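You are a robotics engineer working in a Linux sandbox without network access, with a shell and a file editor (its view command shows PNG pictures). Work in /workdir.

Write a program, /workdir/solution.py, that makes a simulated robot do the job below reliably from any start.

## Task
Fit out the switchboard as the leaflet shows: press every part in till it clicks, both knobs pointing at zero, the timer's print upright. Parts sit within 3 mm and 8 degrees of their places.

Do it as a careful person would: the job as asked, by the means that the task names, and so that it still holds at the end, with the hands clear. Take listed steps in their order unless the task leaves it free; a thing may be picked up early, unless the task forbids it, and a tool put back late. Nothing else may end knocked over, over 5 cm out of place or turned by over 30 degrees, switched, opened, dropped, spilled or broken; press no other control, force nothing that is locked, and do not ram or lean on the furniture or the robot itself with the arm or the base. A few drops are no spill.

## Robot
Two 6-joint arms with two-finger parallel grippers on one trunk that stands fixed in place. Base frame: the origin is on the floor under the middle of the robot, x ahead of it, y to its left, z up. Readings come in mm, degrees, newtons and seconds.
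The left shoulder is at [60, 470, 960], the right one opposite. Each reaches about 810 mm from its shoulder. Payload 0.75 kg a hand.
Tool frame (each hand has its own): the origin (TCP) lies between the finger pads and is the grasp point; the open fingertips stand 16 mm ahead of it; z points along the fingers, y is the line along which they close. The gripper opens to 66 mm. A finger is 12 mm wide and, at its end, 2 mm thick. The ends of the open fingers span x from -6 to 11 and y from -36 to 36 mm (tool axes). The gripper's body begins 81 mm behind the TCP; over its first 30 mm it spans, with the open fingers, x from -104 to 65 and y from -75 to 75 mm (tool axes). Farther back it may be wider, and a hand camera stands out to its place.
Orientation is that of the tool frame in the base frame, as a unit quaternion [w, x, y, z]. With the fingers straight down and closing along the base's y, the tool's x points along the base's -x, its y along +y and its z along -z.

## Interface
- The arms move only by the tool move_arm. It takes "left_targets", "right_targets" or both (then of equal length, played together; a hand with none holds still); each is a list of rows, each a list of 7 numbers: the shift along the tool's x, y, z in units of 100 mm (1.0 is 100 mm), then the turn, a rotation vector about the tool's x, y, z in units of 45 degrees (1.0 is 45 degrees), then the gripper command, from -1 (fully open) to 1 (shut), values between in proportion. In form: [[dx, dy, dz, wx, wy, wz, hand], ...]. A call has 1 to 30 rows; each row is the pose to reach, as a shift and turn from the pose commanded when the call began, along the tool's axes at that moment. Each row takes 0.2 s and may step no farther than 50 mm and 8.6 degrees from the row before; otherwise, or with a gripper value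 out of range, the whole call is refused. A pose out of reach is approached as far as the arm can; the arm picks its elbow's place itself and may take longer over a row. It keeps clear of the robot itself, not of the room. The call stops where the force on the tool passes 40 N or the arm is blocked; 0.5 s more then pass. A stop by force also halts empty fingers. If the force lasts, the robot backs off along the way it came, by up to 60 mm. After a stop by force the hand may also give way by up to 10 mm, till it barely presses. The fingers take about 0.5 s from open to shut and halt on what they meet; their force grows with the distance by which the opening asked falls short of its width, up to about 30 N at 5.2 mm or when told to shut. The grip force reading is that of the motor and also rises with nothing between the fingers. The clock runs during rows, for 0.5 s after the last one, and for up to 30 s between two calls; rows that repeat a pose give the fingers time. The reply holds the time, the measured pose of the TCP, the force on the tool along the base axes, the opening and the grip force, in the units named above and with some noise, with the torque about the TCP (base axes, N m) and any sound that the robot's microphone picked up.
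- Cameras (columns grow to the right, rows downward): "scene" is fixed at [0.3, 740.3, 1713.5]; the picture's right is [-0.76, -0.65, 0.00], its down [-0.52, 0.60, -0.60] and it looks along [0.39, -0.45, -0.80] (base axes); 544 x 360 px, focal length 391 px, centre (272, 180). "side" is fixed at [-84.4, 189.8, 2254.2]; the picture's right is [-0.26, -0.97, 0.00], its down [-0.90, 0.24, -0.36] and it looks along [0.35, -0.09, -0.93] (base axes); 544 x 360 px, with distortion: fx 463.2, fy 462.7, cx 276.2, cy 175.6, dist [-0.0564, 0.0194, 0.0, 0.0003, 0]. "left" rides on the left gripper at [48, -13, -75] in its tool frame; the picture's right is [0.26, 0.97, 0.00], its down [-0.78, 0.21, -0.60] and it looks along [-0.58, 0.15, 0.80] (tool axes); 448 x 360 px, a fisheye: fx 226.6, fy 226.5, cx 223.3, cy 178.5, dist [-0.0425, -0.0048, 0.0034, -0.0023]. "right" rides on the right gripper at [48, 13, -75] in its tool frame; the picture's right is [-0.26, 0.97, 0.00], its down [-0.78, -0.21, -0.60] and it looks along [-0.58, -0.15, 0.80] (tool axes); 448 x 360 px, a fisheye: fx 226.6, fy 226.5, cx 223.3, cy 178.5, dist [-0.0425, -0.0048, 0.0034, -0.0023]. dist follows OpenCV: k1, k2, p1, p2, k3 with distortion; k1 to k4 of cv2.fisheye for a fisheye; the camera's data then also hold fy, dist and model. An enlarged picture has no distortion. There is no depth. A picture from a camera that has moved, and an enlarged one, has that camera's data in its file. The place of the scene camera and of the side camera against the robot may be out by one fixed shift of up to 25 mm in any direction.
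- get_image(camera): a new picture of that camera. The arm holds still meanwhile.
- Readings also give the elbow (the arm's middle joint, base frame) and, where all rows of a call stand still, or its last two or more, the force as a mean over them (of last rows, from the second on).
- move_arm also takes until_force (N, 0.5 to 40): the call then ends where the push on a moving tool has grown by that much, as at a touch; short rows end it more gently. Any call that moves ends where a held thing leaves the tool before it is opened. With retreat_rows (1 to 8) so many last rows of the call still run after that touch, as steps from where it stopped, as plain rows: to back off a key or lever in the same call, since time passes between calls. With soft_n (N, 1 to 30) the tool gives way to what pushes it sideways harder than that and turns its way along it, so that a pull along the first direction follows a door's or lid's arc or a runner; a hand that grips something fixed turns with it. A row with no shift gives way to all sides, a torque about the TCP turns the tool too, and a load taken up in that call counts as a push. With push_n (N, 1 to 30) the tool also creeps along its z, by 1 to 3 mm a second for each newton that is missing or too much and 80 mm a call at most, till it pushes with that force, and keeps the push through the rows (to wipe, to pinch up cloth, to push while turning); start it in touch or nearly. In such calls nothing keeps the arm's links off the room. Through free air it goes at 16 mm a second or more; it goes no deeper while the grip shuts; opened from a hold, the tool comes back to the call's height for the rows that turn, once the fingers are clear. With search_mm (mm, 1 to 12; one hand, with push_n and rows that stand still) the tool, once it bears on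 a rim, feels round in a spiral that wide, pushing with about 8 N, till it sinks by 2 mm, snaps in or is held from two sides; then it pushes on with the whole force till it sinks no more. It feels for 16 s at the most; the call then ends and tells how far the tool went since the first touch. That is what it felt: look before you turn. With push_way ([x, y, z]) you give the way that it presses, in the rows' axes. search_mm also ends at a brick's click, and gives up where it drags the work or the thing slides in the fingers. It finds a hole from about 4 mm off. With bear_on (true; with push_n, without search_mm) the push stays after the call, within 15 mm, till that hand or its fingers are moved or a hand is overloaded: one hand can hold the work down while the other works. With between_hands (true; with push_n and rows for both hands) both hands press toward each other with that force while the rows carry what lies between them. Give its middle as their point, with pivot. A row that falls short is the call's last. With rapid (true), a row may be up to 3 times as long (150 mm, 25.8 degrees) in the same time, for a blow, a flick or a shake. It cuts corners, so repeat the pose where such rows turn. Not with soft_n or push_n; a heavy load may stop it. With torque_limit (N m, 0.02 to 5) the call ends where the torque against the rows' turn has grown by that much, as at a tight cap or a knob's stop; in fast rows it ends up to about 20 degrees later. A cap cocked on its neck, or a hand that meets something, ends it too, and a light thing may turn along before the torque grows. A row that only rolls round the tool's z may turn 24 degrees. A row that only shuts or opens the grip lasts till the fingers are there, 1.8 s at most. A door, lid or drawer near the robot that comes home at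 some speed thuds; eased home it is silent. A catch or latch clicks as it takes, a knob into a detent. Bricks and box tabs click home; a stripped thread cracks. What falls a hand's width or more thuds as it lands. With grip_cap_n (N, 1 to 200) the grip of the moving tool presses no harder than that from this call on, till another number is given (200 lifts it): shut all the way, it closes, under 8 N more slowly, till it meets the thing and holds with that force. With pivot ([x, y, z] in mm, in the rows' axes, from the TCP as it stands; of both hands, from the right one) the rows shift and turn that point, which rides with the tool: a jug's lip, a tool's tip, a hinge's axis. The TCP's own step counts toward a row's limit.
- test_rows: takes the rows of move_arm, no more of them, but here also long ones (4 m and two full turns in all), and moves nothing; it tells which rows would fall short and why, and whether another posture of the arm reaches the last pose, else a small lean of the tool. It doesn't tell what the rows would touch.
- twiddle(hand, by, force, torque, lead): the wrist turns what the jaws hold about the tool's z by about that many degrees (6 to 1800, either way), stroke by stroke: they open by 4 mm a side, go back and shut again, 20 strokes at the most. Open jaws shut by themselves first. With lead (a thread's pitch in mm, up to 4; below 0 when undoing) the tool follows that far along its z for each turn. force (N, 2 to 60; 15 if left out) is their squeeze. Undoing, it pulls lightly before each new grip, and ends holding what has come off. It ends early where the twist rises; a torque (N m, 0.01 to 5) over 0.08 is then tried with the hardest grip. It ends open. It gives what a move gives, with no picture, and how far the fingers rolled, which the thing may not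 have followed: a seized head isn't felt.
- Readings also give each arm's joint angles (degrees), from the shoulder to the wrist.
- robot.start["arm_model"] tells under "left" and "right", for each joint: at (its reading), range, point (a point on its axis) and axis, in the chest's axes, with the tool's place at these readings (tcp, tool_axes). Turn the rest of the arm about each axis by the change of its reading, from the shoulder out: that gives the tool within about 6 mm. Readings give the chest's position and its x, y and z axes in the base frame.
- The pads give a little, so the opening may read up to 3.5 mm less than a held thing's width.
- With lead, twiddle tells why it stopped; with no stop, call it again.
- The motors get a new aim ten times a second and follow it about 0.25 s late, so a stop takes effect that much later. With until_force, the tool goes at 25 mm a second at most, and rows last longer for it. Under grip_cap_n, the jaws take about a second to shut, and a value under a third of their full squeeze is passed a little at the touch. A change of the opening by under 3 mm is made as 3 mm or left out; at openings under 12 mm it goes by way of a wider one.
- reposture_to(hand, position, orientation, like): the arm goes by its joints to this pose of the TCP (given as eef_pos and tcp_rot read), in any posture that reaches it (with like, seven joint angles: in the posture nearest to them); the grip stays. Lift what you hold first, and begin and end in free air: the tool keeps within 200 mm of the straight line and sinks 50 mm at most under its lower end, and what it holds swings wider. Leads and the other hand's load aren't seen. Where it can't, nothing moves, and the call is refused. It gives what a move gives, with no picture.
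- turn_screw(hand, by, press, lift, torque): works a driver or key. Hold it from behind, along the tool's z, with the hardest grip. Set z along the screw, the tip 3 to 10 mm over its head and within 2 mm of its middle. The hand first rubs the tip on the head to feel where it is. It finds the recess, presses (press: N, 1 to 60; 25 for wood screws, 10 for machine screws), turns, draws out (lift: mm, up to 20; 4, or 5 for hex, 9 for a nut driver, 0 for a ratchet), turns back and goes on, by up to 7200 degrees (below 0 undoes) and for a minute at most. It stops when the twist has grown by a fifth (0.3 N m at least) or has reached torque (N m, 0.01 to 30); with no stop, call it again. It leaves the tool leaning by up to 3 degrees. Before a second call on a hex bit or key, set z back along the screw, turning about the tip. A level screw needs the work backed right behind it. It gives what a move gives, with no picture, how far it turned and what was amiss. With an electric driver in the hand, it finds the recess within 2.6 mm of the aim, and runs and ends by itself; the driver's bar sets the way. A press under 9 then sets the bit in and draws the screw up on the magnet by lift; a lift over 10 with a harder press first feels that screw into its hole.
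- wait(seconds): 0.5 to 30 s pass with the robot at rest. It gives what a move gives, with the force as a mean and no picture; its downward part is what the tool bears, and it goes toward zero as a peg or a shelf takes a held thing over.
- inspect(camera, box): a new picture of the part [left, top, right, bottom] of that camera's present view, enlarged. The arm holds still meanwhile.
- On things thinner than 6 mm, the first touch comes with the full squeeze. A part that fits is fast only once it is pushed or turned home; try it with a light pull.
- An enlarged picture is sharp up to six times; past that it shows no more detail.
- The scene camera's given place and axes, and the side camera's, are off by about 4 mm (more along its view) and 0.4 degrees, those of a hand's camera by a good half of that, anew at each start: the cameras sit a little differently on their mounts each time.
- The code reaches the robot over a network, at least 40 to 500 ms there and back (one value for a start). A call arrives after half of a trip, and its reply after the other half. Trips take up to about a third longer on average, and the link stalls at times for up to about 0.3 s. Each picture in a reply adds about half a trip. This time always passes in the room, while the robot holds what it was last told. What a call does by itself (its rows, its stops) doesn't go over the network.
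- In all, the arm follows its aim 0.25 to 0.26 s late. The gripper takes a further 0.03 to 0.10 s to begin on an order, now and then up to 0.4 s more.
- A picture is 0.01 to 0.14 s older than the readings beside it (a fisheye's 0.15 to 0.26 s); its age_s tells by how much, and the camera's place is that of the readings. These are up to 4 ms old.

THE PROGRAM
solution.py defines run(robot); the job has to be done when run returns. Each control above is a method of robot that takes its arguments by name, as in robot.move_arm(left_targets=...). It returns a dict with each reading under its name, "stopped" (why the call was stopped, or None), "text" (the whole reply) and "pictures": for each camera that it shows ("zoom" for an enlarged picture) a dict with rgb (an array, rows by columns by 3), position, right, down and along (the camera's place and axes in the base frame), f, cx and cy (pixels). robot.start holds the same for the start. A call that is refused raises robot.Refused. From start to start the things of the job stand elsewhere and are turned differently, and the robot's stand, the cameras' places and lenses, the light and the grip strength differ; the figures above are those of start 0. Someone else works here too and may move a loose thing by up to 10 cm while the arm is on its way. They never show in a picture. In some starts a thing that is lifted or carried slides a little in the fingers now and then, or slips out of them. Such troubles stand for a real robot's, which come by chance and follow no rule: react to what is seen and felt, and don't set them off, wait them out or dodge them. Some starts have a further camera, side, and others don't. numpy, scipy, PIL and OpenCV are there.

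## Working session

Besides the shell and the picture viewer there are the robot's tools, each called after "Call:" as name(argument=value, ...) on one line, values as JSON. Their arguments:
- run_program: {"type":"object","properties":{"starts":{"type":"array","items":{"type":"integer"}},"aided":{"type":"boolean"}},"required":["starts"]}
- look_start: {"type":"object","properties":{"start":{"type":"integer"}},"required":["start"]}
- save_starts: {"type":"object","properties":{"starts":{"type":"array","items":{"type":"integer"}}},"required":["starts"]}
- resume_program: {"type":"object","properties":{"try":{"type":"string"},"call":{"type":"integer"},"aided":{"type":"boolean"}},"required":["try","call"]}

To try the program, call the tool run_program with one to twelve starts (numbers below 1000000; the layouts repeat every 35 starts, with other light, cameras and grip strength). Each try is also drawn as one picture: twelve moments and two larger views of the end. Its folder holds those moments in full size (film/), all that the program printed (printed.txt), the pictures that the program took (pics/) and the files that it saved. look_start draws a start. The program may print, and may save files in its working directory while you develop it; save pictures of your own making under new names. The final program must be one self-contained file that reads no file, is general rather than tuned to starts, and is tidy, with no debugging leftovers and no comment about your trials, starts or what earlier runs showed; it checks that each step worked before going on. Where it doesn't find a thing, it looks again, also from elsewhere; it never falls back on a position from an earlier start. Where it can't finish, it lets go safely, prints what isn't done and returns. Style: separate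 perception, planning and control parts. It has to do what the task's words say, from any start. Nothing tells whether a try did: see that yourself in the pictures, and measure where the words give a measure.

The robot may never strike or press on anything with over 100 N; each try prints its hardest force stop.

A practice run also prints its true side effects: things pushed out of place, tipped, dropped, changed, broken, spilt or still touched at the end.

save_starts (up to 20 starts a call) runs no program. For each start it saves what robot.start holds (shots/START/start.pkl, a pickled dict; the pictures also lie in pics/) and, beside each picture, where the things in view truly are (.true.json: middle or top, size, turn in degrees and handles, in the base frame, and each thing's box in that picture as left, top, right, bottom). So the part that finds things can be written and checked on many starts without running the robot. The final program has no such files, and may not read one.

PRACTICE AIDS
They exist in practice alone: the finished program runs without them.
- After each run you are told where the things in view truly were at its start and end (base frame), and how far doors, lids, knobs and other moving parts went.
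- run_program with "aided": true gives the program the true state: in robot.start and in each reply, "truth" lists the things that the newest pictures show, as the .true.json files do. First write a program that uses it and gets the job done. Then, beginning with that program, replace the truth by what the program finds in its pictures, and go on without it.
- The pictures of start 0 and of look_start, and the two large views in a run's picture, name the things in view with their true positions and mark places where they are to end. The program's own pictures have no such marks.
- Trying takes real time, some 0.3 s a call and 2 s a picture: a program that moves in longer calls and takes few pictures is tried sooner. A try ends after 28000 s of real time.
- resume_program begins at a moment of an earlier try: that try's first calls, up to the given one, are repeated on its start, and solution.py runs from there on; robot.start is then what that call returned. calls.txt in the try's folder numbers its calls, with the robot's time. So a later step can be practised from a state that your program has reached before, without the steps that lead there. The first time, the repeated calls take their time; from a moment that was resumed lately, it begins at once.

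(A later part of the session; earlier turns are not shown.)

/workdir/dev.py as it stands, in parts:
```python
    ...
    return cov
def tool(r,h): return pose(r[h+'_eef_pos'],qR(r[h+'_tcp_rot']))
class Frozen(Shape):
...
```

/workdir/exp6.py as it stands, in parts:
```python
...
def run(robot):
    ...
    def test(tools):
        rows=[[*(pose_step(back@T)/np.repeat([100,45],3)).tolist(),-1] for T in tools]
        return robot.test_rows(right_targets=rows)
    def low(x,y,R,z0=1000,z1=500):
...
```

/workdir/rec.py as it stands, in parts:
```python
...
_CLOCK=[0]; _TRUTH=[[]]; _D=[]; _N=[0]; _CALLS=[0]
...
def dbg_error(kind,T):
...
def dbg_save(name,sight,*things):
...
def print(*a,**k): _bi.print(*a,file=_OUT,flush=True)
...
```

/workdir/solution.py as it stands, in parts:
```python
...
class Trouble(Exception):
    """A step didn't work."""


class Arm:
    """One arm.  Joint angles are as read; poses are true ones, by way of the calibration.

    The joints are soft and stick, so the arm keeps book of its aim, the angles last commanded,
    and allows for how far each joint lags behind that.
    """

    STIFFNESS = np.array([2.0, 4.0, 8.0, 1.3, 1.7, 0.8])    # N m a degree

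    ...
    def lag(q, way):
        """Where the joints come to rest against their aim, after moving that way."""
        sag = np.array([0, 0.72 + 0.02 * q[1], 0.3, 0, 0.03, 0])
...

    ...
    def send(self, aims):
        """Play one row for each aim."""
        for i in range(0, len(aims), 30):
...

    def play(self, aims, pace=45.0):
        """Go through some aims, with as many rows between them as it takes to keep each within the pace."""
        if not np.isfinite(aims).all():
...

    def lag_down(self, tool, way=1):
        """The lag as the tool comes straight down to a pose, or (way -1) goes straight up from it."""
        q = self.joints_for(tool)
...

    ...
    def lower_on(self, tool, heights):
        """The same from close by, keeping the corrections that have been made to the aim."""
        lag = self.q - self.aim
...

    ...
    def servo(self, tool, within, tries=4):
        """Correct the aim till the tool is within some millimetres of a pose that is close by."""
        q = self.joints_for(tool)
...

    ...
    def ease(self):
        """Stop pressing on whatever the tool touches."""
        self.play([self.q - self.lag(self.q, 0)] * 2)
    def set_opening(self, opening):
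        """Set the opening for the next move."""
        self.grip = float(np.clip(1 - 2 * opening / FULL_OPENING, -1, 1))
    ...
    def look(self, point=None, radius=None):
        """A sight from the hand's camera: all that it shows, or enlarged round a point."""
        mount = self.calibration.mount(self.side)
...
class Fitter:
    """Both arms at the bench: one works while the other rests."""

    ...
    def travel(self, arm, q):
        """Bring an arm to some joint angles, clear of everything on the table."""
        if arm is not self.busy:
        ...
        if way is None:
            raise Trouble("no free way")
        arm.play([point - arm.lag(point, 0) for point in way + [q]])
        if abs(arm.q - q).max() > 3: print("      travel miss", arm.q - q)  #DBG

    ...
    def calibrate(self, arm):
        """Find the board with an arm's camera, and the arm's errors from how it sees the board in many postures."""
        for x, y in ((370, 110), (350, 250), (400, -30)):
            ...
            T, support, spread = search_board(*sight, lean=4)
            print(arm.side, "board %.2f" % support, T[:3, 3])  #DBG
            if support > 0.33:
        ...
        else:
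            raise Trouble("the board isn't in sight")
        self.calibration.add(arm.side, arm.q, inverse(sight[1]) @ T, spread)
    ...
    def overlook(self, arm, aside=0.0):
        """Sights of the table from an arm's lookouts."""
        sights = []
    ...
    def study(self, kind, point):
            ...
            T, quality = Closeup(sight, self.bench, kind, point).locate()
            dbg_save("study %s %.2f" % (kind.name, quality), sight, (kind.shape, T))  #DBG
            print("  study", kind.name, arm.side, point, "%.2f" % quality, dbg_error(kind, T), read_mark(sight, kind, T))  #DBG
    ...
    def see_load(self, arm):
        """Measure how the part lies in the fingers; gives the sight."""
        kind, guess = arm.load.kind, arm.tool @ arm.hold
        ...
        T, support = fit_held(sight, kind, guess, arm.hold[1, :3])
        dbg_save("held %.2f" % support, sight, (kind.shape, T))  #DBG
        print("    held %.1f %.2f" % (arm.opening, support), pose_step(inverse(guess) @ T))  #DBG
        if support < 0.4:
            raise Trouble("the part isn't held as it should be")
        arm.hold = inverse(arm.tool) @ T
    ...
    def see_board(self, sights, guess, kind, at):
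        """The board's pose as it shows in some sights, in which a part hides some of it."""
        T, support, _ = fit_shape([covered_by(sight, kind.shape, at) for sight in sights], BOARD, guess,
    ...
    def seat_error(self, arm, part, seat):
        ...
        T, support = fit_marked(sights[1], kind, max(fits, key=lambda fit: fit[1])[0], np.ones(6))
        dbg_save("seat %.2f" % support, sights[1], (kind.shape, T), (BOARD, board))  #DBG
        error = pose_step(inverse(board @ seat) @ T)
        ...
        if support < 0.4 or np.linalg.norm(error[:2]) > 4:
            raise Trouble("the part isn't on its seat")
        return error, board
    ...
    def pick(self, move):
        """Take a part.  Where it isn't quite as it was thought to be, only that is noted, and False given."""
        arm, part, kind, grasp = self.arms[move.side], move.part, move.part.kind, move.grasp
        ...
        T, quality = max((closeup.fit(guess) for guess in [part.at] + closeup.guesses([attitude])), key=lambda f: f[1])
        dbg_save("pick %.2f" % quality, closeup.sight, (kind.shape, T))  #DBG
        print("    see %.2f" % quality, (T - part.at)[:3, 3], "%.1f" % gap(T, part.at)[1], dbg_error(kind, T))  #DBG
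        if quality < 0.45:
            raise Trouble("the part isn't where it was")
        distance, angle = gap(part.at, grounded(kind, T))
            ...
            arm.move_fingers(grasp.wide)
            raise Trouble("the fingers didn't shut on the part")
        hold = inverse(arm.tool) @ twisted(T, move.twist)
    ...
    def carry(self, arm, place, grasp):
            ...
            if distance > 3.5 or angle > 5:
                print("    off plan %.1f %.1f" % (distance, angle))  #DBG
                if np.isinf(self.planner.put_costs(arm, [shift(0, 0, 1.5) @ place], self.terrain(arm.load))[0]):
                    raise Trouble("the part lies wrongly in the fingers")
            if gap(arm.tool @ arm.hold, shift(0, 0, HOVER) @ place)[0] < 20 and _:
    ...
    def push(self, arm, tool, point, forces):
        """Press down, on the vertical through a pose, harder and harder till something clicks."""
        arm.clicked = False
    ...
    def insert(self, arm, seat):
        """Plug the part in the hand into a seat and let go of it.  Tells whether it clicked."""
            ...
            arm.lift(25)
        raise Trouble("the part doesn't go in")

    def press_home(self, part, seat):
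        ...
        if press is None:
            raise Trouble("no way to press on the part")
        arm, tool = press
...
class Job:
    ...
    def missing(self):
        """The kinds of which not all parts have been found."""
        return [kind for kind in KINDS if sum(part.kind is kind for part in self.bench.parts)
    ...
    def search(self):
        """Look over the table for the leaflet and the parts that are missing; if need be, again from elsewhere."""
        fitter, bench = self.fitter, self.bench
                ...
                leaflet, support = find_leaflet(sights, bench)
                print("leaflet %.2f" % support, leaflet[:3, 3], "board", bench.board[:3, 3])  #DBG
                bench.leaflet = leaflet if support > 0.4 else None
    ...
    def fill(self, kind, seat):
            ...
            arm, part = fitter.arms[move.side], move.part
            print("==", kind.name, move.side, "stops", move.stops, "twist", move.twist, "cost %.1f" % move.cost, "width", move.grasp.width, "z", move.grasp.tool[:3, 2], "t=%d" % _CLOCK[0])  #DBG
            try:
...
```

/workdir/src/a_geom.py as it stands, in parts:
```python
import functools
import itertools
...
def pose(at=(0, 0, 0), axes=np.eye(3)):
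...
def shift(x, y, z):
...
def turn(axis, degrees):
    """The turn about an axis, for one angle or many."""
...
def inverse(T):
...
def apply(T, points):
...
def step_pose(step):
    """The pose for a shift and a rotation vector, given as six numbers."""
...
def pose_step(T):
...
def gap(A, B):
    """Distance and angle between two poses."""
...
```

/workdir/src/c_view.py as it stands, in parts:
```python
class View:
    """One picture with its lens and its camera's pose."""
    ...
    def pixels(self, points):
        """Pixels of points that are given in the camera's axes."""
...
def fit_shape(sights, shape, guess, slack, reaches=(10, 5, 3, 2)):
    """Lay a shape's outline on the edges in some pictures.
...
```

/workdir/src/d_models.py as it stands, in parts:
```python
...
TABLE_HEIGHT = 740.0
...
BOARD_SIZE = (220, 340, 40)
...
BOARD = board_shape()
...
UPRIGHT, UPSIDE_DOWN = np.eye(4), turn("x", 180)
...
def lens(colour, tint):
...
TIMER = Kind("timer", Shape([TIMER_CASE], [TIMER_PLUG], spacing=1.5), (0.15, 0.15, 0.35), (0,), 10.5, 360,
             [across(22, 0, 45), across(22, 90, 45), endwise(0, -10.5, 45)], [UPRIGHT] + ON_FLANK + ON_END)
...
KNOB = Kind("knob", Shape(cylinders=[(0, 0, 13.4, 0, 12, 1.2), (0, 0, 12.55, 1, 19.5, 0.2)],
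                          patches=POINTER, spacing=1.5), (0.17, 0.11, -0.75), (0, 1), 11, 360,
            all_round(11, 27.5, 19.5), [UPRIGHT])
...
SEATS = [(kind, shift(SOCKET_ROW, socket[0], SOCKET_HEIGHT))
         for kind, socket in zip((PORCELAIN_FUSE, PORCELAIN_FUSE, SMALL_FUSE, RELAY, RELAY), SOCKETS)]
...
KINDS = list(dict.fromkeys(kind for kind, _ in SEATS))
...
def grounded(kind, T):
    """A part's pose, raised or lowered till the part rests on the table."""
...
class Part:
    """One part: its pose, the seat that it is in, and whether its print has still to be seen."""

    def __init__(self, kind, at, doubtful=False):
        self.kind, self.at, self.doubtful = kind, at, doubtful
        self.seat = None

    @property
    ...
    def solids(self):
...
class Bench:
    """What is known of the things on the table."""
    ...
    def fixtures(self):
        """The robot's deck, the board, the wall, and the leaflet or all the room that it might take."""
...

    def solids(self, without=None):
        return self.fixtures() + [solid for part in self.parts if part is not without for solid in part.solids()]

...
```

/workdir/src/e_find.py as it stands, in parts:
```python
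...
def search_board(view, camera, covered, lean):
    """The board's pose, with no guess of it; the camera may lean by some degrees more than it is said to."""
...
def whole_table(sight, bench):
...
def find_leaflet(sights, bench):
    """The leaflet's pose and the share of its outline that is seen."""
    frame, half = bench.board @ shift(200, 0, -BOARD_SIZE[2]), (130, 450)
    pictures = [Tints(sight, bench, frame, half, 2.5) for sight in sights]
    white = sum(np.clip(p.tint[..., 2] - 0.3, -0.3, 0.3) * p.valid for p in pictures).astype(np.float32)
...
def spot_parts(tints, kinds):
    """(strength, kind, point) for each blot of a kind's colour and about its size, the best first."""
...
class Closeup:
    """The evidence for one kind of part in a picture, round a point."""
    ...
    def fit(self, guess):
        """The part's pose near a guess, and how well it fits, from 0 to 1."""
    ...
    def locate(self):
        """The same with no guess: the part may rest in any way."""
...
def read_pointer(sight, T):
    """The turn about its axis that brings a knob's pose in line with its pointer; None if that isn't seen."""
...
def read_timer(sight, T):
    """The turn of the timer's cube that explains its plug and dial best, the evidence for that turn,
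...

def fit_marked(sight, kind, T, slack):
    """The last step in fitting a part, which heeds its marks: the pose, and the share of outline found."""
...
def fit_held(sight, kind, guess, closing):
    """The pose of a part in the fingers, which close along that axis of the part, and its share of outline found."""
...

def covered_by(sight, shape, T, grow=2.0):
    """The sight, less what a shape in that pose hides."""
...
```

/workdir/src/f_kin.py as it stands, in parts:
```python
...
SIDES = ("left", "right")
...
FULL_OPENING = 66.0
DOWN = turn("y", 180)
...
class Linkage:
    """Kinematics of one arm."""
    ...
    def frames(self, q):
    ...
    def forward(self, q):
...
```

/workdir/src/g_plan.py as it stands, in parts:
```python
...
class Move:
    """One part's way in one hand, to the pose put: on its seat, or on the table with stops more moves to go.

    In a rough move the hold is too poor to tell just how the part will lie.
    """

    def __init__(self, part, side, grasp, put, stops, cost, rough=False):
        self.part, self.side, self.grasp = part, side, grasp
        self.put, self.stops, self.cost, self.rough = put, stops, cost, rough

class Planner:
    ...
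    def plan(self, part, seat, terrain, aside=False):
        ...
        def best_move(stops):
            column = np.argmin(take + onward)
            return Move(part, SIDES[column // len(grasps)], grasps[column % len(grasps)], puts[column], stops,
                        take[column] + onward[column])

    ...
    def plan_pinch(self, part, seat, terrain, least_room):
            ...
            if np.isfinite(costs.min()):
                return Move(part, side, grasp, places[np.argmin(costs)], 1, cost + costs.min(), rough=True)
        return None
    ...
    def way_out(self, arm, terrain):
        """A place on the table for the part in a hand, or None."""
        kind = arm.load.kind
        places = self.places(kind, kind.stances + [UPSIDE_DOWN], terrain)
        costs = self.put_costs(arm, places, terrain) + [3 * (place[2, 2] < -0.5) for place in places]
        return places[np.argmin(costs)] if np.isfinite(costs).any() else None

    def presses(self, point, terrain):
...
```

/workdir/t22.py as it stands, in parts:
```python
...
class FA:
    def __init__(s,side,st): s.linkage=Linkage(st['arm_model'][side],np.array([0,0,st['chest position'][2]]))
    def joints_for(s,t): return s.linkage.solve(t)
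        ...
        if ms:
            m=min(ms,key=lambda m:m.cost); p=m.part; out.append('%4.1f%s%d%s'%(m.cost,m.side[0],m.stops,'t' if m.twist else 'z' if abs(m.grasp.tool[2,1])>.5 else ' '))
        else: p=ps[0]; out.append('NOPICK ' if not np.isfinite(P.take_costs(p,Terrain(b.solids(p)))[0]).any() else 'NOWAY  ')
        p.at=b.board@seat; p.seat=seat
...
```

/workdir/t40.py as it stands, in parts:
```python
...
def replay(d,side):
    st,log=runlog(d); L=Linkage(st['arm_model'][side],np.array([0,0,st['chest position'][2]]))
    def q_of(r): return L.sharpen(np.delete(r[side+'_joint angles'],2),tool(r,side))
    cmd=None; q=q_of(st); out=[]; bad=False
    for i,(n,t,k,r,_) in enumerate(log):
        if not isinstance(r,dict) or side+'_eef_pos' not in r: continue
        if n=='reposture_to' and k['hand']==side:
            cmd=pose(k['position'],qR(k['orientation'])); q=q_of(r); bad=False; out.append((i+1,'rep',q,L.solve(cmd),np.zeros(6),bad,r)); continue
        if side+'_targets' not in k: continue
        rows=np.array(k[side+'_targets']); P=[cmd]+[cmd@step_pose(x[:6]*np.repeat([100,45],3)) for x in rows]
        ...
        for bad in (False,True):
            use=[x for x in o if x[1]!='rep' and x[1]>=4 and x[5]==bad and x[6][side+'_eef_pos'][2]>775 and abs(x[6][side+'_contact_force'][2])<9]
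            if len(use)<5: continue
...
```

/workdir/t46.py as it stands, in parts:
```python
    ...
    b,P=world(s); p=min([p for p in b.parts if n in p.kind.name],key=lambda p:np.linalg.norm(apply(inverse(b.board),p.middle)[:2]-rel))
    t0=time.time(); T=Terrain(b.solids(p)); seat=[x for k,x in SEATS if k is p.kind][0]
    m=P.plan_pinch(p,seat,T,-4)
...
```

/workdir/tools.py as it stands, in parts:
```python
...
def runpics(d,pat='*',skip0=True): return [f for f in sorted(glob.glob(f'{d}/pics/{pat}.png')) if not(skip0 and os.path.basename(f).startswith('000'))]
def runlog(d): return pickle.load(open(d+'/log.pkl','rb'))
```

```bash
cd /workdir; grep -l search_mm *.py src*/*.py runs/*/solution.py 2>/dev/null; grep -n "search_mm" -r exp*.py src_bak1 | head; ls runs/020_start40 | grep -v '^d[0-9]' ; for d in runs/0*; do c=$(grep -c search_mm $d/calls.txt 2>/dev/null); [ "$c" != "0" ] && echo $d $c; done; sed -n 150,330p runs/020_start40/out.txt
```

```text
exp4.py
runs/016_start24/solution.py
runs/016_start27/solution.py
exp4.py:28:                a.send([a.aim]*2,push_n=6,push_way=ax,search_mm=3); say(a,'   '); log.append(miss()); a.aim=a.q-a.lag(a.q,way*[0,1,0,0,0,0])
D.pkl
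calls.txt
film
film.png
log.pkl
out.txt
pics
printed.txt
solution.py
runs/002_start1
    put [1.2 0.6 0.9] [-7.6 -1.   9.7]
== relay right stops 0 twist 0 cost 1.9 width 29 z [-0.   0.7 -0.7] t=701
[54 c345]    see 0.86 [0.  0.5 0.2] 0.8 err [ 2.6 -0.4  0.7] tilt 90/91
    at pick [ 0.1 -0.1  0.9]
[55 c350]    held 28.1 0.86 [ 0.6 -0.4  0.3 -0.6  0.   0.1]
[56 c352]    held 28.1 0.83 [ 0.6  0.2 -0.9  0.1  0.2 -0.4]
[57 c354]    held 28.1 0.86 [ 0.7  0.1 -0.2 -0.3 -0.4  0.1]
    board 0.54 [ 0.4  0.4  0.6 -0.2  0.1 -0. ]
    over [ 0.1 -0.5  2.7]
    rub [-0.2  0.4 -0.6] [-10.6  -6.7   6.5]
    rub [-0.2 -0.2 -1.9] [4.3 0.7 6. ]
    rub [-0.1 -0.2 -2.2] [4.7 0.7 8.9]
    rub [ 0.  -0.1 -2.4] [ 0.7 -1.7  7.9]
    push 5 [ 0.  -0.1  5.5] [ 4.8 -0.5 11.8]
    push 10 [-0.1 -0.1  4.8] [ 0.4 -1.1 13. ]
    push 15 [-0.4 -0.3  4.2] [-2.  -1.7 18.6]
    push 19 [-0.2 -0.3  3.7] [ 1.2 -0.7 21.9]
      heard snap
    push 23 [-0.1 -0.4 -0. ] [-3.8 -1.9 24.1]
    board 0.54 [ 0.6  0.6  0.5 -0.1  0.1 -0.1]
[58 c371]    seat 0.81 [ 0.3 -0.2  0.4  0.2 -0.1 -0.2]
== timer right stops 0 twist 0 cost 1.7 width 45 z [-0.   0.7 -0.7] t=749
[59 c374]    see 0.80 [ 0.4 -0.  -0.4] 1.1 err [ 2.8 -1.3  0. ] tilt 89/90
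    at pick [1.3 0.7 0.4]
[60 c380]    held 44.3 0.76 [-0.6 -0.9  0.6  0.5 -0.1  0.1]
[61 c382]    held 44.3 0.74 [-0.3  0.1 -1.2 -2.1  0.6  0.6]
[62 c384]    held 44.3 0.78 [-0.1 -0.3 -0.5 -0.4  0.   0.3]
    board 0.57 [-0.4 -0.3  0.9 -0.  -0.1 -0.1]
    over [-0.9  0.8  2.4]
    rub [-1.1  0.3 -2.2] [-2.9 -1.3  4.1]
    push 5 [-0.5 -0.5  3.5] [0.9 1.7 3.5]
    push 10 [-0.4  0.   0.7] [-2.1 -1.5 11.6]
      heard snap
    push 15 [-0.1  0.6 -0.4] [-1.8 -1.2 18.8]
    board 0.51 [-0.3 -0.3  1.  -0.  -0.1 -0.1]
[63 c398]    seat 0.68 [ 0.   0.8 -0.5  1.3  0.1 -0.4]
== red lens left stops 0 twist 0 cost 0.7 width 23 z [ 0.4 -0.1 -0.9] t=794
[64 c401]    see 0.90 [ 0.2  0.3 -1.7] 0.1 err [ 3.4  0.8 -2. ] tilt 0/0
    at pick [1.  0.6 0.5]
[65 c407]    held 22.0 0.90 [ 0.2  0.6  0.4  1.3  3.2 -0. ]
[66 c409]    held 22.0 0.93 [-0.5 -0.3  1.1 -0.9 -1.4 -0. ]
[67 c411]    held 22.0 0.86 [ 0.3 -0.7  0.1 -0.2 -0.2 -0. ]
    board 0.54 [-0.1 -0.1  0.8 -0.2 -0.3  0.1]
    over [-0.3 -0.4  2.3]
    rub [-0.9 -0.7 -2.2] [-5.8  5.6  3.9]
    rub [ 0.6 -0.2 -6.6] [ 3.7 -2.6  1.4]
    push 5 [ 0.8 -0.9  3. ] [ 3.6 -1.3  9. ]
    push 10 [ 1.  -0.9  2.8] [-0.6  0.2 15.1]
      heard snap
    push 15 [ 1.1 -0.3  1.8] [ 2.5 -0.6 20.9]
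    board 0.47 [-0.2  0.2  0.3 -0.1 -0.2 -0. ]
[68 c425]    seat 0.79 [ 0.9  0.2  1.3 -0.5  0.1  0. ]
== yellow lens left stops 0 twist 0 cost 1.6 width 23 z [ 0.4 -0.1 -0.9] t=839
[69 c427]    see 0.90 [ 0.8  0.1 -1.1] 0.2 err [ 3.6  0.1 -1.4] tilt 0/0
    at pick [-1.   0.2 -0.1]
[70 c433]    held 22.0 0.91 [-0.1  0.1  1.2  0.   1.   0. ]
[71 c435]    held 22.0 0.93 [ 0.1 -0.5 -0.4  0.   0.8  0. ]
[72 c437]    held 22.0 0.89 [ 0.4 -0.2 -0.1 -0.1 -0.6  0. ]
    board 0.48 [ 0.4 -0.1  0.7  0.1 -0.2 -0. ]
    over [-0.5  0.8  2. ]
    rub [-1.  -0.1 -2.9] [-1.6  0.9  4.3]
    push 5 [-0.  -0.1  4.6] [ 1.7 -1.5  4.3]
    push 10 [ 0.2 -0.1  2.2] [-2.6  1.3 11.5]
      heard snap
    push 15 [ 0.4 -0.3  1.1] [ 3.3 -3.  16.7]
    board 0.39 [-0.2  0.1  0.2 -0.2  0.  -0.2]
[73 c451]    seat 0.76 [ 1.  -0.   1.4 -0.1  0.2 -0. ]
== green lens left stops 0 twist 0 cost 0.4 width 23 z [ 0.2 -0.1 -1. ] t=878
[74 c453]    see 0.82 [-0.6  0.5 -1.9] 0.4 err [ 2.7  0.1 -2.2] tilt 0/0
    at pick [-1.2 -0.3 -0.8]
[75 c460]    held 21.6 0.85 [ 1.2 -0.   0.2 -0.3  2.   0. ]
[76 c462]    held 21.6 0.87 [-0.6 -0.1  0.9 -0.5 -2.4  0. ]
[77 c464]    held 21.6 0.87 [ 0.4 -0.2 -0.6 -1.2 -0.4 -0. ]
    board 0.40 [ 0.4  0.5  1.5 -0.1  1.1 -0. ]
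    over [ 0.2 -0.6  2.8]
    rub [-0.1 -0.4 -3.3] [ 1.8 -2.1  3.3]
    push 5 [ 0.3 -0.   6.8] [-8.2  9.2  6.9]
    push 10 [-0.2  0.5  0.3] [-5.   5.1  7.6]
      heard snap
    push 15 [ 0.6  0.2 -0.8] [ 3.8 -4.3 20.6]
    board 0.42 [ 0.1  0.3  0.6  0.2 -0.2  0. ]
[78 c477]    seat 0.82 [ 0.7  0.2  0.4 -0.2 -0.9  0. ]
== knob right stops 0 twist 0 cost 0.9 width 27.5 z [ 0.2  0.1 -1. ] t=919
[79 c480]    see 0.72 [ 0.8 -0.8 -0.1] 1.1 err [ 2.5 -1.   0. ] tilt 0/0
    at pick [-0.2  0.4 -0.4]
[80 c489]    held 26.3 0.77 [ 0.2  0.3 -0.3 -1.4  3.6  0.5]
[81 c491]    held 26.3 0.77 [ 0.2 -0.4 -1.  -0.  -0.5 -0.2]
[82 c493]    held 26.3 0.77 [ 0.  -0.5 -0.4 -0.4  0.2 -0.1]
    board 0.59 [-0.1 -0.2  0.5 -0.1  0.2  0.1]
    over [-0.8 -1.3  0.6]
    rub [-0.2  0.6 -0.9] [1.1 1.5 2.7]
    rub [-0.5 -0.3 -7.7] [1.  0.1 0.6]
    push 5 [-0.2 -0.2  1.3] [0.4 0.3 8.1]
    push 10 [0.  0.3 0.8] [ 2.3  2.4 14.2]
    push 15 [0.  0.3 0.5] [-3.  -3.3 17.5]
      heard snap
    push 19 [ 0.1  0.  -0.4] [ 2.8  3.  23.2]
    board 0.54 [ 0.1 -0.1  0.9 -0.3 -0.2 -0.1]
[83 c509]    seat 0.64 [ 0.3  0.2 -0.6  0.5 -0.1 -0.4]
== knob right stops 0 twist 0 cost 0.9 width 27.5 z [ 0.1 -0.2 -1. ] t=977
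[84 c511]    see 0.75 [-0.6  0.6 -0.3] 0.5 err [ 2.8 -0.2 -0.5] tilt 0/0
    at pick [ 1.2 -0.4 -0.4]
[85 c518]    held 27.0 0.67 [ 0.   0.5  0.7  2.7  0.5 -0.1]
[86 c520]    held 27.0 0.73 [ 0.2  0.  -0.8  0.2  0.1 -0.4]
[87 c522]    held 27.0 0.69 [ 0.3 -0.1 -0.7  0.4  0.3  0. ]
    board 0.61 [0.1 0.  1.1 0.1 0.  0. ]
    over [-0.8  0.3  1.5]
    rub [-1.1  0.7 -1.4] [-2.9 -3.1  3.6]
    rub [-0.5 -0.3 -6.9] [4.1 5.7 1.8]
    push 5 [-0.2 -0.1  1. ] [3.5 2.9 5.7]
    push 10 [0.2 0.  0.3] [ 2.7  2.9 14.2]
      heard snap
    push 15 [ 0.  -0.4 -1. ] [-4.  -5.2 18.6]
    board 0.56 [ 0.   0.2  1.2 -0.1 -0.   0. ]
[88 c537]    seat 0.66 [ 0.3  0.1 -1.   2.4 -0.7  0.7]
calls 538 robot time 1028.1 real 774 cpu 52
```

```bash
cd /workdir; cat > t50.py <<'E'
from tools import *
import re,collections
C=collections.Counter(); ex={}
for d in sorted(glob.glob('runs/0*')):
    if not os.path.exists(d+'/log.pkl'): continue
    try: st,log=runlog(d)
    except Exception as e: continue
    for i,e in enumerate(log):
        n,t,k,r,_=e
        if not isinstance(r,dict):
            key='REF '+re.sub(r'[-\d.]+','#',str(r))[:200]; C[key]+=1; ex[key]=(d,i+1); continue
        if n=='test_rows': continue
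        for l in r['text'].split('\n'):
            if l.startswith(('left_','right_','time','chest')): continue
            key=n+' '+re.sub(r'[-\d.]+','#',l)[:260]; C[key]+=1; ex[key]=(d,i+1)
        if r.get('stopped'): key='STOP '+re.sub(r'[-\d.]+','#',r['stopped']); C[key]+=1; ex[key]=(d,i+1)
        if r.get('heard'): key='HEARD '+str(r['heard']); C[key]+=1; ex[key]=(d,i+1)
for k,c in C.most_common(70): print(c,k,ex[k])
E
python3 t50.py; cat exp4.py
```

```text
2664 move_arm right joints allow a turn about the tool's z of: [#, #] ('runs/020_start49', 692)
2309 move_arm left joints allow a turn about the tool's z of: [#, #] ('runs/020_start49', 579)
1225 inspect # times; it has an f, cx and cy of its own ('runs/020_start49', 691)
1119 get_image taken ('runs/020_start49', 690)
684 move_arm stops so far: #, the hardest at # N ('runs/020_start49', 692)
77 move_arm heard: snap ('runs/020_start49', 686)
77 HEARD snap ('runs/020_start49', 686)
28 move_arm right hand out of reach, approached as far as the arm can: row # (row #: the arm would meet the robot's body; short by # mm and # degrees) ('runs/020_start45', 173)
10 move_arm right hand out of reach, approached as far as the arm can: row # (row #: the arm is stretched; short by # mm and # degrees) ('runs/020_start45', 165)
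8 reposture_to stops so far: #, the hardest at # N ('runs/012_start27', 282)
6 move_arm the right tool went since the first touch: [#, #, #] ('runs/016_start27', 363)
6 move_arm right hand out of reach, approached as far as the arm can: row # (row #: joint # at its end (# is at the shoulder); short by # mm and # degrees) ('runs/020_start45', 185)
5 move_arm stopped in row # (right hand): the force on the tool passed its limit at # N (the readings are from after the stop); the commanded pose is now the measured one ('runs/020_start49', 146)
5 STOP stopped in row # (right hand): the force on the tool passed its limit at # N (the readings are from after the stop); the commanded pose is now the measured one ('runs/020_start49', 146)
5 move_arm the right wrist leant on something, up to # N ('runs/020_start38', 248)
3 move_arm stopped in row # (left hand): the force on the tool passed its limit at # N (the readings are from after the stop); the commanded pose is now the measured one ('runs/015_start4', 38)
3 STOP stopped in row # (left hand): the force on the tool passed its limit at # N (the readings are from after the stop); the commanded pose is now the measured one ('runs/015_start4', 38)
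3 move_arm left hand out of reach, approached as far as the arm can: row # (row #: joint # at its end (# is at the shoulder); short by # mm and # degrees) ('runs/015_start4', 57)
3 move_arm the left tool went since the first touch: [#, #, #] ('runs/016_start27', 151)
2 move_arm stopped in row # (left hand): the held thing left the tool; the commanded pose is now the measured one ('runs/020_start44', 137)
2 STOP stopped in row # (left hand): the held thing left the tool; the commanded pose is now the measured one ('runs/020_start44', 137)
2 move_arm stopped in row # (left hand): it sank and bears again, or is held from two sides; the commanded pose is now the measured one ('runs/016_start27', 151)
2 STOP stopped in row # (left hand): it sank and bears again, or is held from two sides; the commanded pose is now the measured one ('runs/016_start27', 151)
2 move_arm heard: pop ('runs/020_start44', 543)
2 HEARD pop ('runs/020_start44', 543)
1 move_arm left hand out of reach, approached as far as the arm can: row # (row #: the arm can't take that pose from this posture; short by # mm and # degrees) ('runs/012_start27', 174)
1 move_arm stopped in row # (right hand): it sank and bears again, or is held from two sides; the commanded pose is now the measured one ('runs/016_start24', 206)
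1 STOP stopped in row # (right hand): it sank and bears again, or is held from two sides; the commanded pose is now the measured one ('runs/016_start24', 206)
def run(robot):
    arms,cal=setup(robot); P=Planner(arms); truth=robot.start['truth']; rng=np.random.default_rng(0)
    parts=[true_pose(x) for x in truth if 'leaf' not in x['name']]; done=[]; last=None; seen=set()
    for kind,seat in SEATS[:5]:
        if kind in seen: continue
        opts=[(plan_direct(P,cal,kind,seat,p,[x for x in parts if x is not p]+done),p) for p in parts if p[0] is kind]
        opts=[o for o in opts if o[0]]
        if not opts: print('skip',kind.name); continue
        (c,side,g,goal),p=min(opts,key=lambda o:o[0][0]); seen.add(kind)
        a=arms[side]; B=cal.board(); inboard=inverse(B)@goal; parts=[x for x in parts if x is not p]
        print('=====',kind.name,side,'%.1f'%c,'tool z',g.tool[:3,2],'x',g.tool[:3,0])
        if last and last is not a: last.play([last.aim-[0,12,0,0,0,0],last.park])
        last=a; G=do_pick(a,kind,p[1],g)
        tl=shift(0,0,kind.plug+40)@goal@inverse(G)
        a.play([a.aim-[0,12,0,0,0,0],a.joints_for(tl)-[0,9,0,0,0,0],a.joints_for(tl)],30)
        def tip(): return apply(a.tool@G,[0,0,kind.bottom])
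        def miss(): return tip()-apply(mouth,[0,0,kind.bottom])
        def at(x,y,z): return a.joints_for(shift(x,y,z)@mouth@inverse(G))
        for trial in range(10):
            mode=('peck','rub','search')[trial%3] if trial<9 else 'rub'
            mouth=shift(0,0,kind.plug)@B@inboard; way=a.way_down(mouth@inverse(G)); q=at(0,0,0)
            a.play([at(0,0,z)-a.lag(q,way) for z in (12,7,7)],20)
            G,B,d,su,su2=measure(a,kind,G,B,'hover' if trial==0 else None); mouth=shift(0,0,kind.plug)@B@inboard
            print(mode,'slid',d,'%.2f %.2f'%(su,su2))
            a.servo(shift(0,0,3)@mouth@inverse(G),1.0,4); log=[miss()]
            if mode=='search':
                ax=(inverse(a.linkage.forward(a.aim))[:3,:3]@[0,0,-1]).tolist()
                a.send([a.aim]*2,push_n=6,push_way=ax,search_mm=3); say(a,'   '); log.append(miss()); a.aim=a.q-a.lag(a.q,way*[0,1,0,0,0,0])
            else:
                for k in range(6):
                    bias=a.q-a.aim; bias[1]=a.lag(q,way)[1]
                    if mode=='peck' or k==0:
                        m=miss(); a.play([at(0,0,z)-bias for z in (0,-2,-4.5,-4.5)]); log.append(miss())
                        if miss()[2]<-2.2: break
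                        if mode=='peck':
                            a.play([at(0,0,4)-a.lag(q,-way)]*2); a.servo(shift(0,0,3)@mouth@inverse(G),1.0,3)
                        centre=np.zeros(2)
                    else:
                        m=miss(); r=1.5+.3*k; down=a.bearing(tip(),3.5)-a.lag(q,way*[0,1,0,0,0,0])
                        a.play([at(centre[0]+r*np.cos(t),centre[1]+r*np.sin(t),m[2])+down for t in np.arange(8)*np.pi/3+k]+[at(*centre,m[2])+down]*1); log.append(miss()); centre-=.5*miss()[:2]
                        if miss()[2]<-2.2: break
            print('    ',*[x.round(1) for x in log],'F',a.force)
            if trial<9:
                t0=a.tool; a.play([a.joints_for(shift(0,0,z)@t0)-a.lag(q,-way) for z in (2,6,12,25,25)],20); a.reset(at(*rng.normal(size=2)*4,20)-a.lag(q,-way))
        for f in (4,8,12,16,20,24,28,32):
            m=miss(); ok=a.play([at(0,0,m[2]-1.5)+a.bearing(tip(),f)-a.lag(q,way*[0,1,0,0,0,0])]*3); say(a,' push %d %s'%(f,miss()))
            if not ok or 'snap' in a.reply['text']: break
        a.play([a.q-a.lag(a.q,0)]*2); a.set_opening(g.loose); t0=a.tool
        a.play([a.joints_for(shift(0,0,z)@t0)-a.lag(q,-way) for z in (5,15,45,45)],20); a.reset(a.q-a.lag(a.q,0))
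        f=a.look(); s=zoom(a,apply(goal,kind.middle),kind.radius+18)
        B2,su,sp=fit_shape([f],BOARD,B,(3,3,3,1,1,1),(8,5,3,2))
        T2,su,sp=fit_shape([s],kind.shape,B2@inboard,(2,2,4,2,2,2),(24,14,8,5,3)); save('end',s,(kind.shape,T2),(BOARD,B2)); print('end',round(su,2),pose_step(inverse(B2@inboard)@T2))
        done.append((kind,goal))
```

```bash
cd /workdir; cat > src/h_arm.py <<'E'


# ======================================================================================
# Control of one arm.
# ======================================================================================

class Trouble(Exception):
    """A step didn't work."""


class Arm:
    """One arm.  Joint angles are as read; poses are true ones, by way of the calibration.

    The joints are soft and stick, so the arm keeps book of its aim, the angles last commanded,
    and allows for how far each joint lags behind that.  A stop or an overload changes the aim
    by an unknown amount: the arm is then astray until it has been reset in free air.
    """

    STIFFNESS = np.array([2.0, 4.0, 8.0, 1.3, 1.7, 0.8])    # N m a degree

    def __init__(self, robot, side):
        self.robot, self.side = robot, side
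        self.linkage = Linkage(robot.start["arm_model"][side], np.array([0, 0, robot.start["chest position"][2]]))
        self.calibration = None
        self.note(robot.start)
        self.lens = View(robot.start["pictures"][side])
        self.given_mount = inverse(self.read_pose) @ self.lens.pose
        self.outward = np.sign(self.linkage.shoulder[1])
        self.rest = self.linkage.solve(shift(300, 600 * self.outward, 1020) @ turn("z", 30 * self.outward) @ DOWN)
        self.aim, self.astray, self.grip = self.q.copy(), True, -1.0
        self.load = self.hold = None        # the part in the hand, and its pose in the tool's frame
        self.clicked = False

    def note(self, reply):
        w, x, y, z = reply[self.side + "_tcp_rot"]
        self.read_pose = pose(reply[self.side + "_eef_pos"], Rotation.from_quat([x, y, z, w]).as_matrix())
        read = np.array(reply[self.side + "_joint angles"])[self.linkage.turning]
        self.q = self.linkage.sharpen(read, self.read_pose)
        self.opening = reply[self.side + "_opening"]
        self.force = np.array(reply[self.side + "_contact_force"])

    def tool_at(self, q):
        return self.linkage.forward(q + self.calibration.offsets(self.side))

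    @property
    def tool(self):
        return self.tool_at(self.q)

    def joints_for(self, tool):
        return self.linkage.solve(tool) - self.calibration.offsets(self.side)

    def miss(self, tool, point=(0, 0, 0)):
        """How far a point of the tool is from where it would be in some pose."""
        return apply(self.tool, point) - apply(tool, point)

    @staticmethod
    def lag(q, way):
        """Where the joints come to rest against their aim, after moving that way."""
        sag = np.array([0, 0.72 + 0.02 * q[1], 0.3, 0, 0.03, 0])
        friction = np.array([0.16, 0.82 + 0.008 * q[1], 0.3, 0.2, 0.15, 0.12])
        return sag - friction * way

    def lag_down(self, tool, way=1):
        """The lag as the tool comes straight down to a pose, or (way -1) goes straight up from it."""
        q = self.joints_for(tool)
        return self.lag(q, way * np.where(q > self.joints_for(shift(0, 0, 5) @ tool), 1, -1))

    def give(self, tool, point, force):
        """How far the joints give way when a point of the tool exerts a force."""
        q = self.linkage.solve(tool)
        return np.degrees(force @ self.linkage.jacobian(q, apply(tool, point))[:3]) / 1000 / self.STIFFNESS

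    # ---- Commands

    def command(self, control, aim, **arguments):
        """Use one of the robot's controls to reach an aim, and take in its reply."""
        try:
            reply = control(**arguments)
        except self.robot.Refused as refusal:
            raise Trouble(f"refused: {refusal}") from None
        self.note(reply)
        heard = str(reply.get("heard"))
        if reply.get("heard"): print("      heard", heard)  #DBG
        self.clicked = "pop" not in heard and (self.clicked or "snap" in heard or "click" in heard)
        cut_short = reply["stopped"] or "out of reach" in reply["text"]
        self.aim = self.q - self.lag(self.q, 0) if cut_short else np.array(aim)
        self.astray |= bool(cut_short) or np.linalg.norm(self.force) > 36
        if cut_short or "leant on" in reply["text"]:
            print("      ", [l for l in reply["text"].split("\n") if "reach" in l or "leant" in l])  #DBG
            raise Trouble(reply["stopped"] or "the arm was hindered")

    def reset(self, q):
        """Go to some joint angles through free air; the aim is then known for sure."""
        tool = self.linkage.forward(q)
        x, y, z, w = Rotation.from_matrix(tool[:3, :3]).as_quat()
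        self.command(self.robot.reposture_to, q, hand=self.side, position=tool[:3, 3].tolist(),
                     orientation=[w, x, y, z], like=np.insert(q, 2, 0).tolist())
        self.astray = False

    def send(self, aims):
        """Play one row for each aim."""
        for i in range(0, len(aims), 30):
            back = inverse(self.linkage.forward(self.aim))
            rows = [[*(pose_step(back @ self.linkage.forward(q)) / np.repeat([100, 45], 3)).tolist(), self.grip]
                    for q in aims[i:i + 30]]
            self.command(self.robot.move_arm, aims[i:i + 30][-1], **{self.side + "_targets": rows})

    def play(self, aims, pace=45.0):
        """Go through some aims, with as many rows between them as it takes to keep each within the pace."""
        if not np.isfinite(aims).all():
            raise Trouble("out of reach")
        rows, last = [], self.aim
        for aim in aims:
            n = 1
            while True:
                part = np.linspace(last, aim, n + 1)
                poses = self.linkage.forward(part)
                steps = np.array([gap(a, b) for a, b in zip(poses, poses[1:])])
                excess = max(steps[:, 0].max() / pace, steps[:, 1].max() / min(8.2, pace / 3))
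                if excess <= 1:
                    break
                n = max(n + 1, int(n * excess))
            rows += list(part[1:])
            last = aim
        self.send(rows)

    def set_opening(self, opening):
        """Set the opening for the next move."""
        self.grip = float(np.clip(1 - 2 * opening / FULL_OPENING, -1, 1))

    def move_fingers(self, opening):
        self.set_opening(opening)
        self.send([self.aim] * 2)

    def look(self, point=None, radius=None):
        """A sight from the hand's camera: all that it shows, or enlarged round a point."""
        mount = self.calibration.mount(self.side)
        if point is None:
            picture = self.robot.get_image(camera=self.side)["pictures"][self.side]
        else:
            seen = apply(inverse(self.tool @ mount), [point])
            size = np.array(self.lens.rgb.shape[1::-1])
            half = np.clip(self.lens.focal[0] * radius / np.linalg.norm(seen), 38, 150)
            middle = np.clip(self.lens.pixels(seen)[0], half, size - half)
            box = [int(edge) for edge in (*(middle - half), *(middle + half))]
            picture = self.robot.inspect(camera=self.side, box=box)["pictures"]["zoom"]
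        view = View(picture)
        self.q = self.linkage.sharpen(self.q, view.pose @ inverse(self.given_mount))
        return view, self.tool @ mount, finger_cover(mount, self.opening)

    # ---- Fine moves

    def lower(self, tool, height, stride=13.0, lag=None):
        """Come straight down to a height over a pose, stride by stride.  Tells whether nothing held the tool up."""
        lag = self.lag_down(tool) if lag is None else lag
        start = self.miss(tool)[2]
        stages = np.linspace(start, height, int(abs(start - height) / stride) + 2)
        for above, below in zip(stages, stages[1:]):
            heights = np.interp((0.4, 0.75, 1, 1), (0, 1), (above, below))
            self.play([self.joints_for(shift(0, 0, z) @ tool) - lag for z in heights], 20)
            if self.miss(tool)[2] > below + 6:
                return False
        return True

    def lower_on(self, tool, height, stride=13.0):
        """The same from close by, keeping the corrections that have been made to the aim."""
        lag = self.q - self.aim
        lag[1] = min(lag[1], self.lag_down(tool)[1] + 0.2)
        return self.lower(tool, height, stride, lag)

    def servo(self, tool, within, tries=4):
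        """Correct the aim till the tool is within some millimetres of a pose that is close by."""
        q = self.joints_for(tool)
        for _ in range(tries):
            if gap(self.tool, tool)[0] < within:
                break
            miss = q - self.q
            way = np.sign(miss) * (abs(miss) > 0.08)
            fresh = q - self.lag(q, 0.8 * way)
            aim = self.aim + 0.9 * miss * abs(way)
            aim = np.where((fresh - aim) * way > 0, fresh, aim)
            self.play([np.clip(aim, fresh - 1.2, fresh + 1.2)] * 2)

    def approach(self, tool, height, within):
        """Come straight down to just that height over a pose."""
        if not self.lower(tool, height + 3):
            raise Trouble("something is in the way")
        self.servo(shift(0, 0, height) @ tool, within)

    def lift(self, height):
        """Go straight up, as far as the arm reaches."""
        tool = self.tool
        aims = self.joints_for(np.array([shift(0, 0, share * height) @ tool for share in (0.1, 0.3, 0.6, 1, 1)]))
        self.play(aims[np.isfinite(posture_cost(self.linkage, aims, slack=-4))] - self.lag_down(tool, -1), 20)
        if self.astray:
            self.reset(self.q - self.lag(self.q, 0))

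    def ease(self):
        """Stop pressing on whatever the tool touches."""
        self.play([self.q - self.lag(self.q, 0)] * 2)

    def bear(self, tool, point, force):
        """Press down with a point of the tool, on the vertical through a pose."""
        tool = shift(0, 0, self.miss(tool, point)[2] - 1.5) @ tool
        q = self.joints_for(tool)
        lag = self.lag(q, 0)
        lag[1] = self.lag_down(tool)[1]
        self.play([q - lag + self.give(tool, point, np.array([0, 0, -force]))] * 3)

    def rub(self, tool, point, start, width):
        """Set the tool down in a pose and rub a point of it to and fro there; yields its height after each stroke.

        The strokes are the waist's, which sticks least, and creep away from the shoulder, from start to width,
        so that the shoulder bears down all the while.
        """
        outward = self.linkage.frames(self.linkage.solve(tool))[0][:3, 0]
        axes = np.array([outward, np.cross((0, 0, 1), outward), (0, 0, 1)])
        self.servo(pose((start, 0, 3) @ axes) @ tool, 1.0)
        print("    over", axes @ self.miss(tool, point))  #DBG
        self.lower_on(pose(start * outward) @ tool, -4.5)
        spot = axes @ self.miss(tool, point)
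        print("    down", spot, self.force)  #DBG
        yield spot[2]
        side, drag, bias, ahead = 1 if spot[1] < 0 else -1, 1.5, 0.0, min(spot[0], start)
        for _ in range(int((width - start) / 0.7) + 4):
            goal = pose((ahead + bias, side * width, spot[2]) @ axes) @ tool
            q = self.joints_for(goal)
            way = np.sign(q - self.joints_for(pose((-1, -5 * side, 0) @ axes) @ goal))
            aim = q - self.lag(q, way) + self.give(goal, point, (0, side * drag, -4) @ axes)
            self.play([*np.linspace(self.aim, aim, 5)[1:], aim])
            spot = axes @ self.miss(tool, point)
            print("    rub %.1f %.1f %.1f" % (ahead, bias, drag), spot, axes @ self.force)  #DBG
            yield spot[2]
            if spot[0] > width:
                return
            drag = np.clip(drag + 0.3 * (width - side * spot[1]), 0, 4)
            bias = np.clip(bias + 0.5 * (ahead - spot[0]), -4, 4)
            side, ahead = -side, ahead + 0.7
E
cat > src/i_skills.py <<'E'


# ======================================================================================
# Control: the skills that the job is made of.
# ======================================================================================

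class Fitter:
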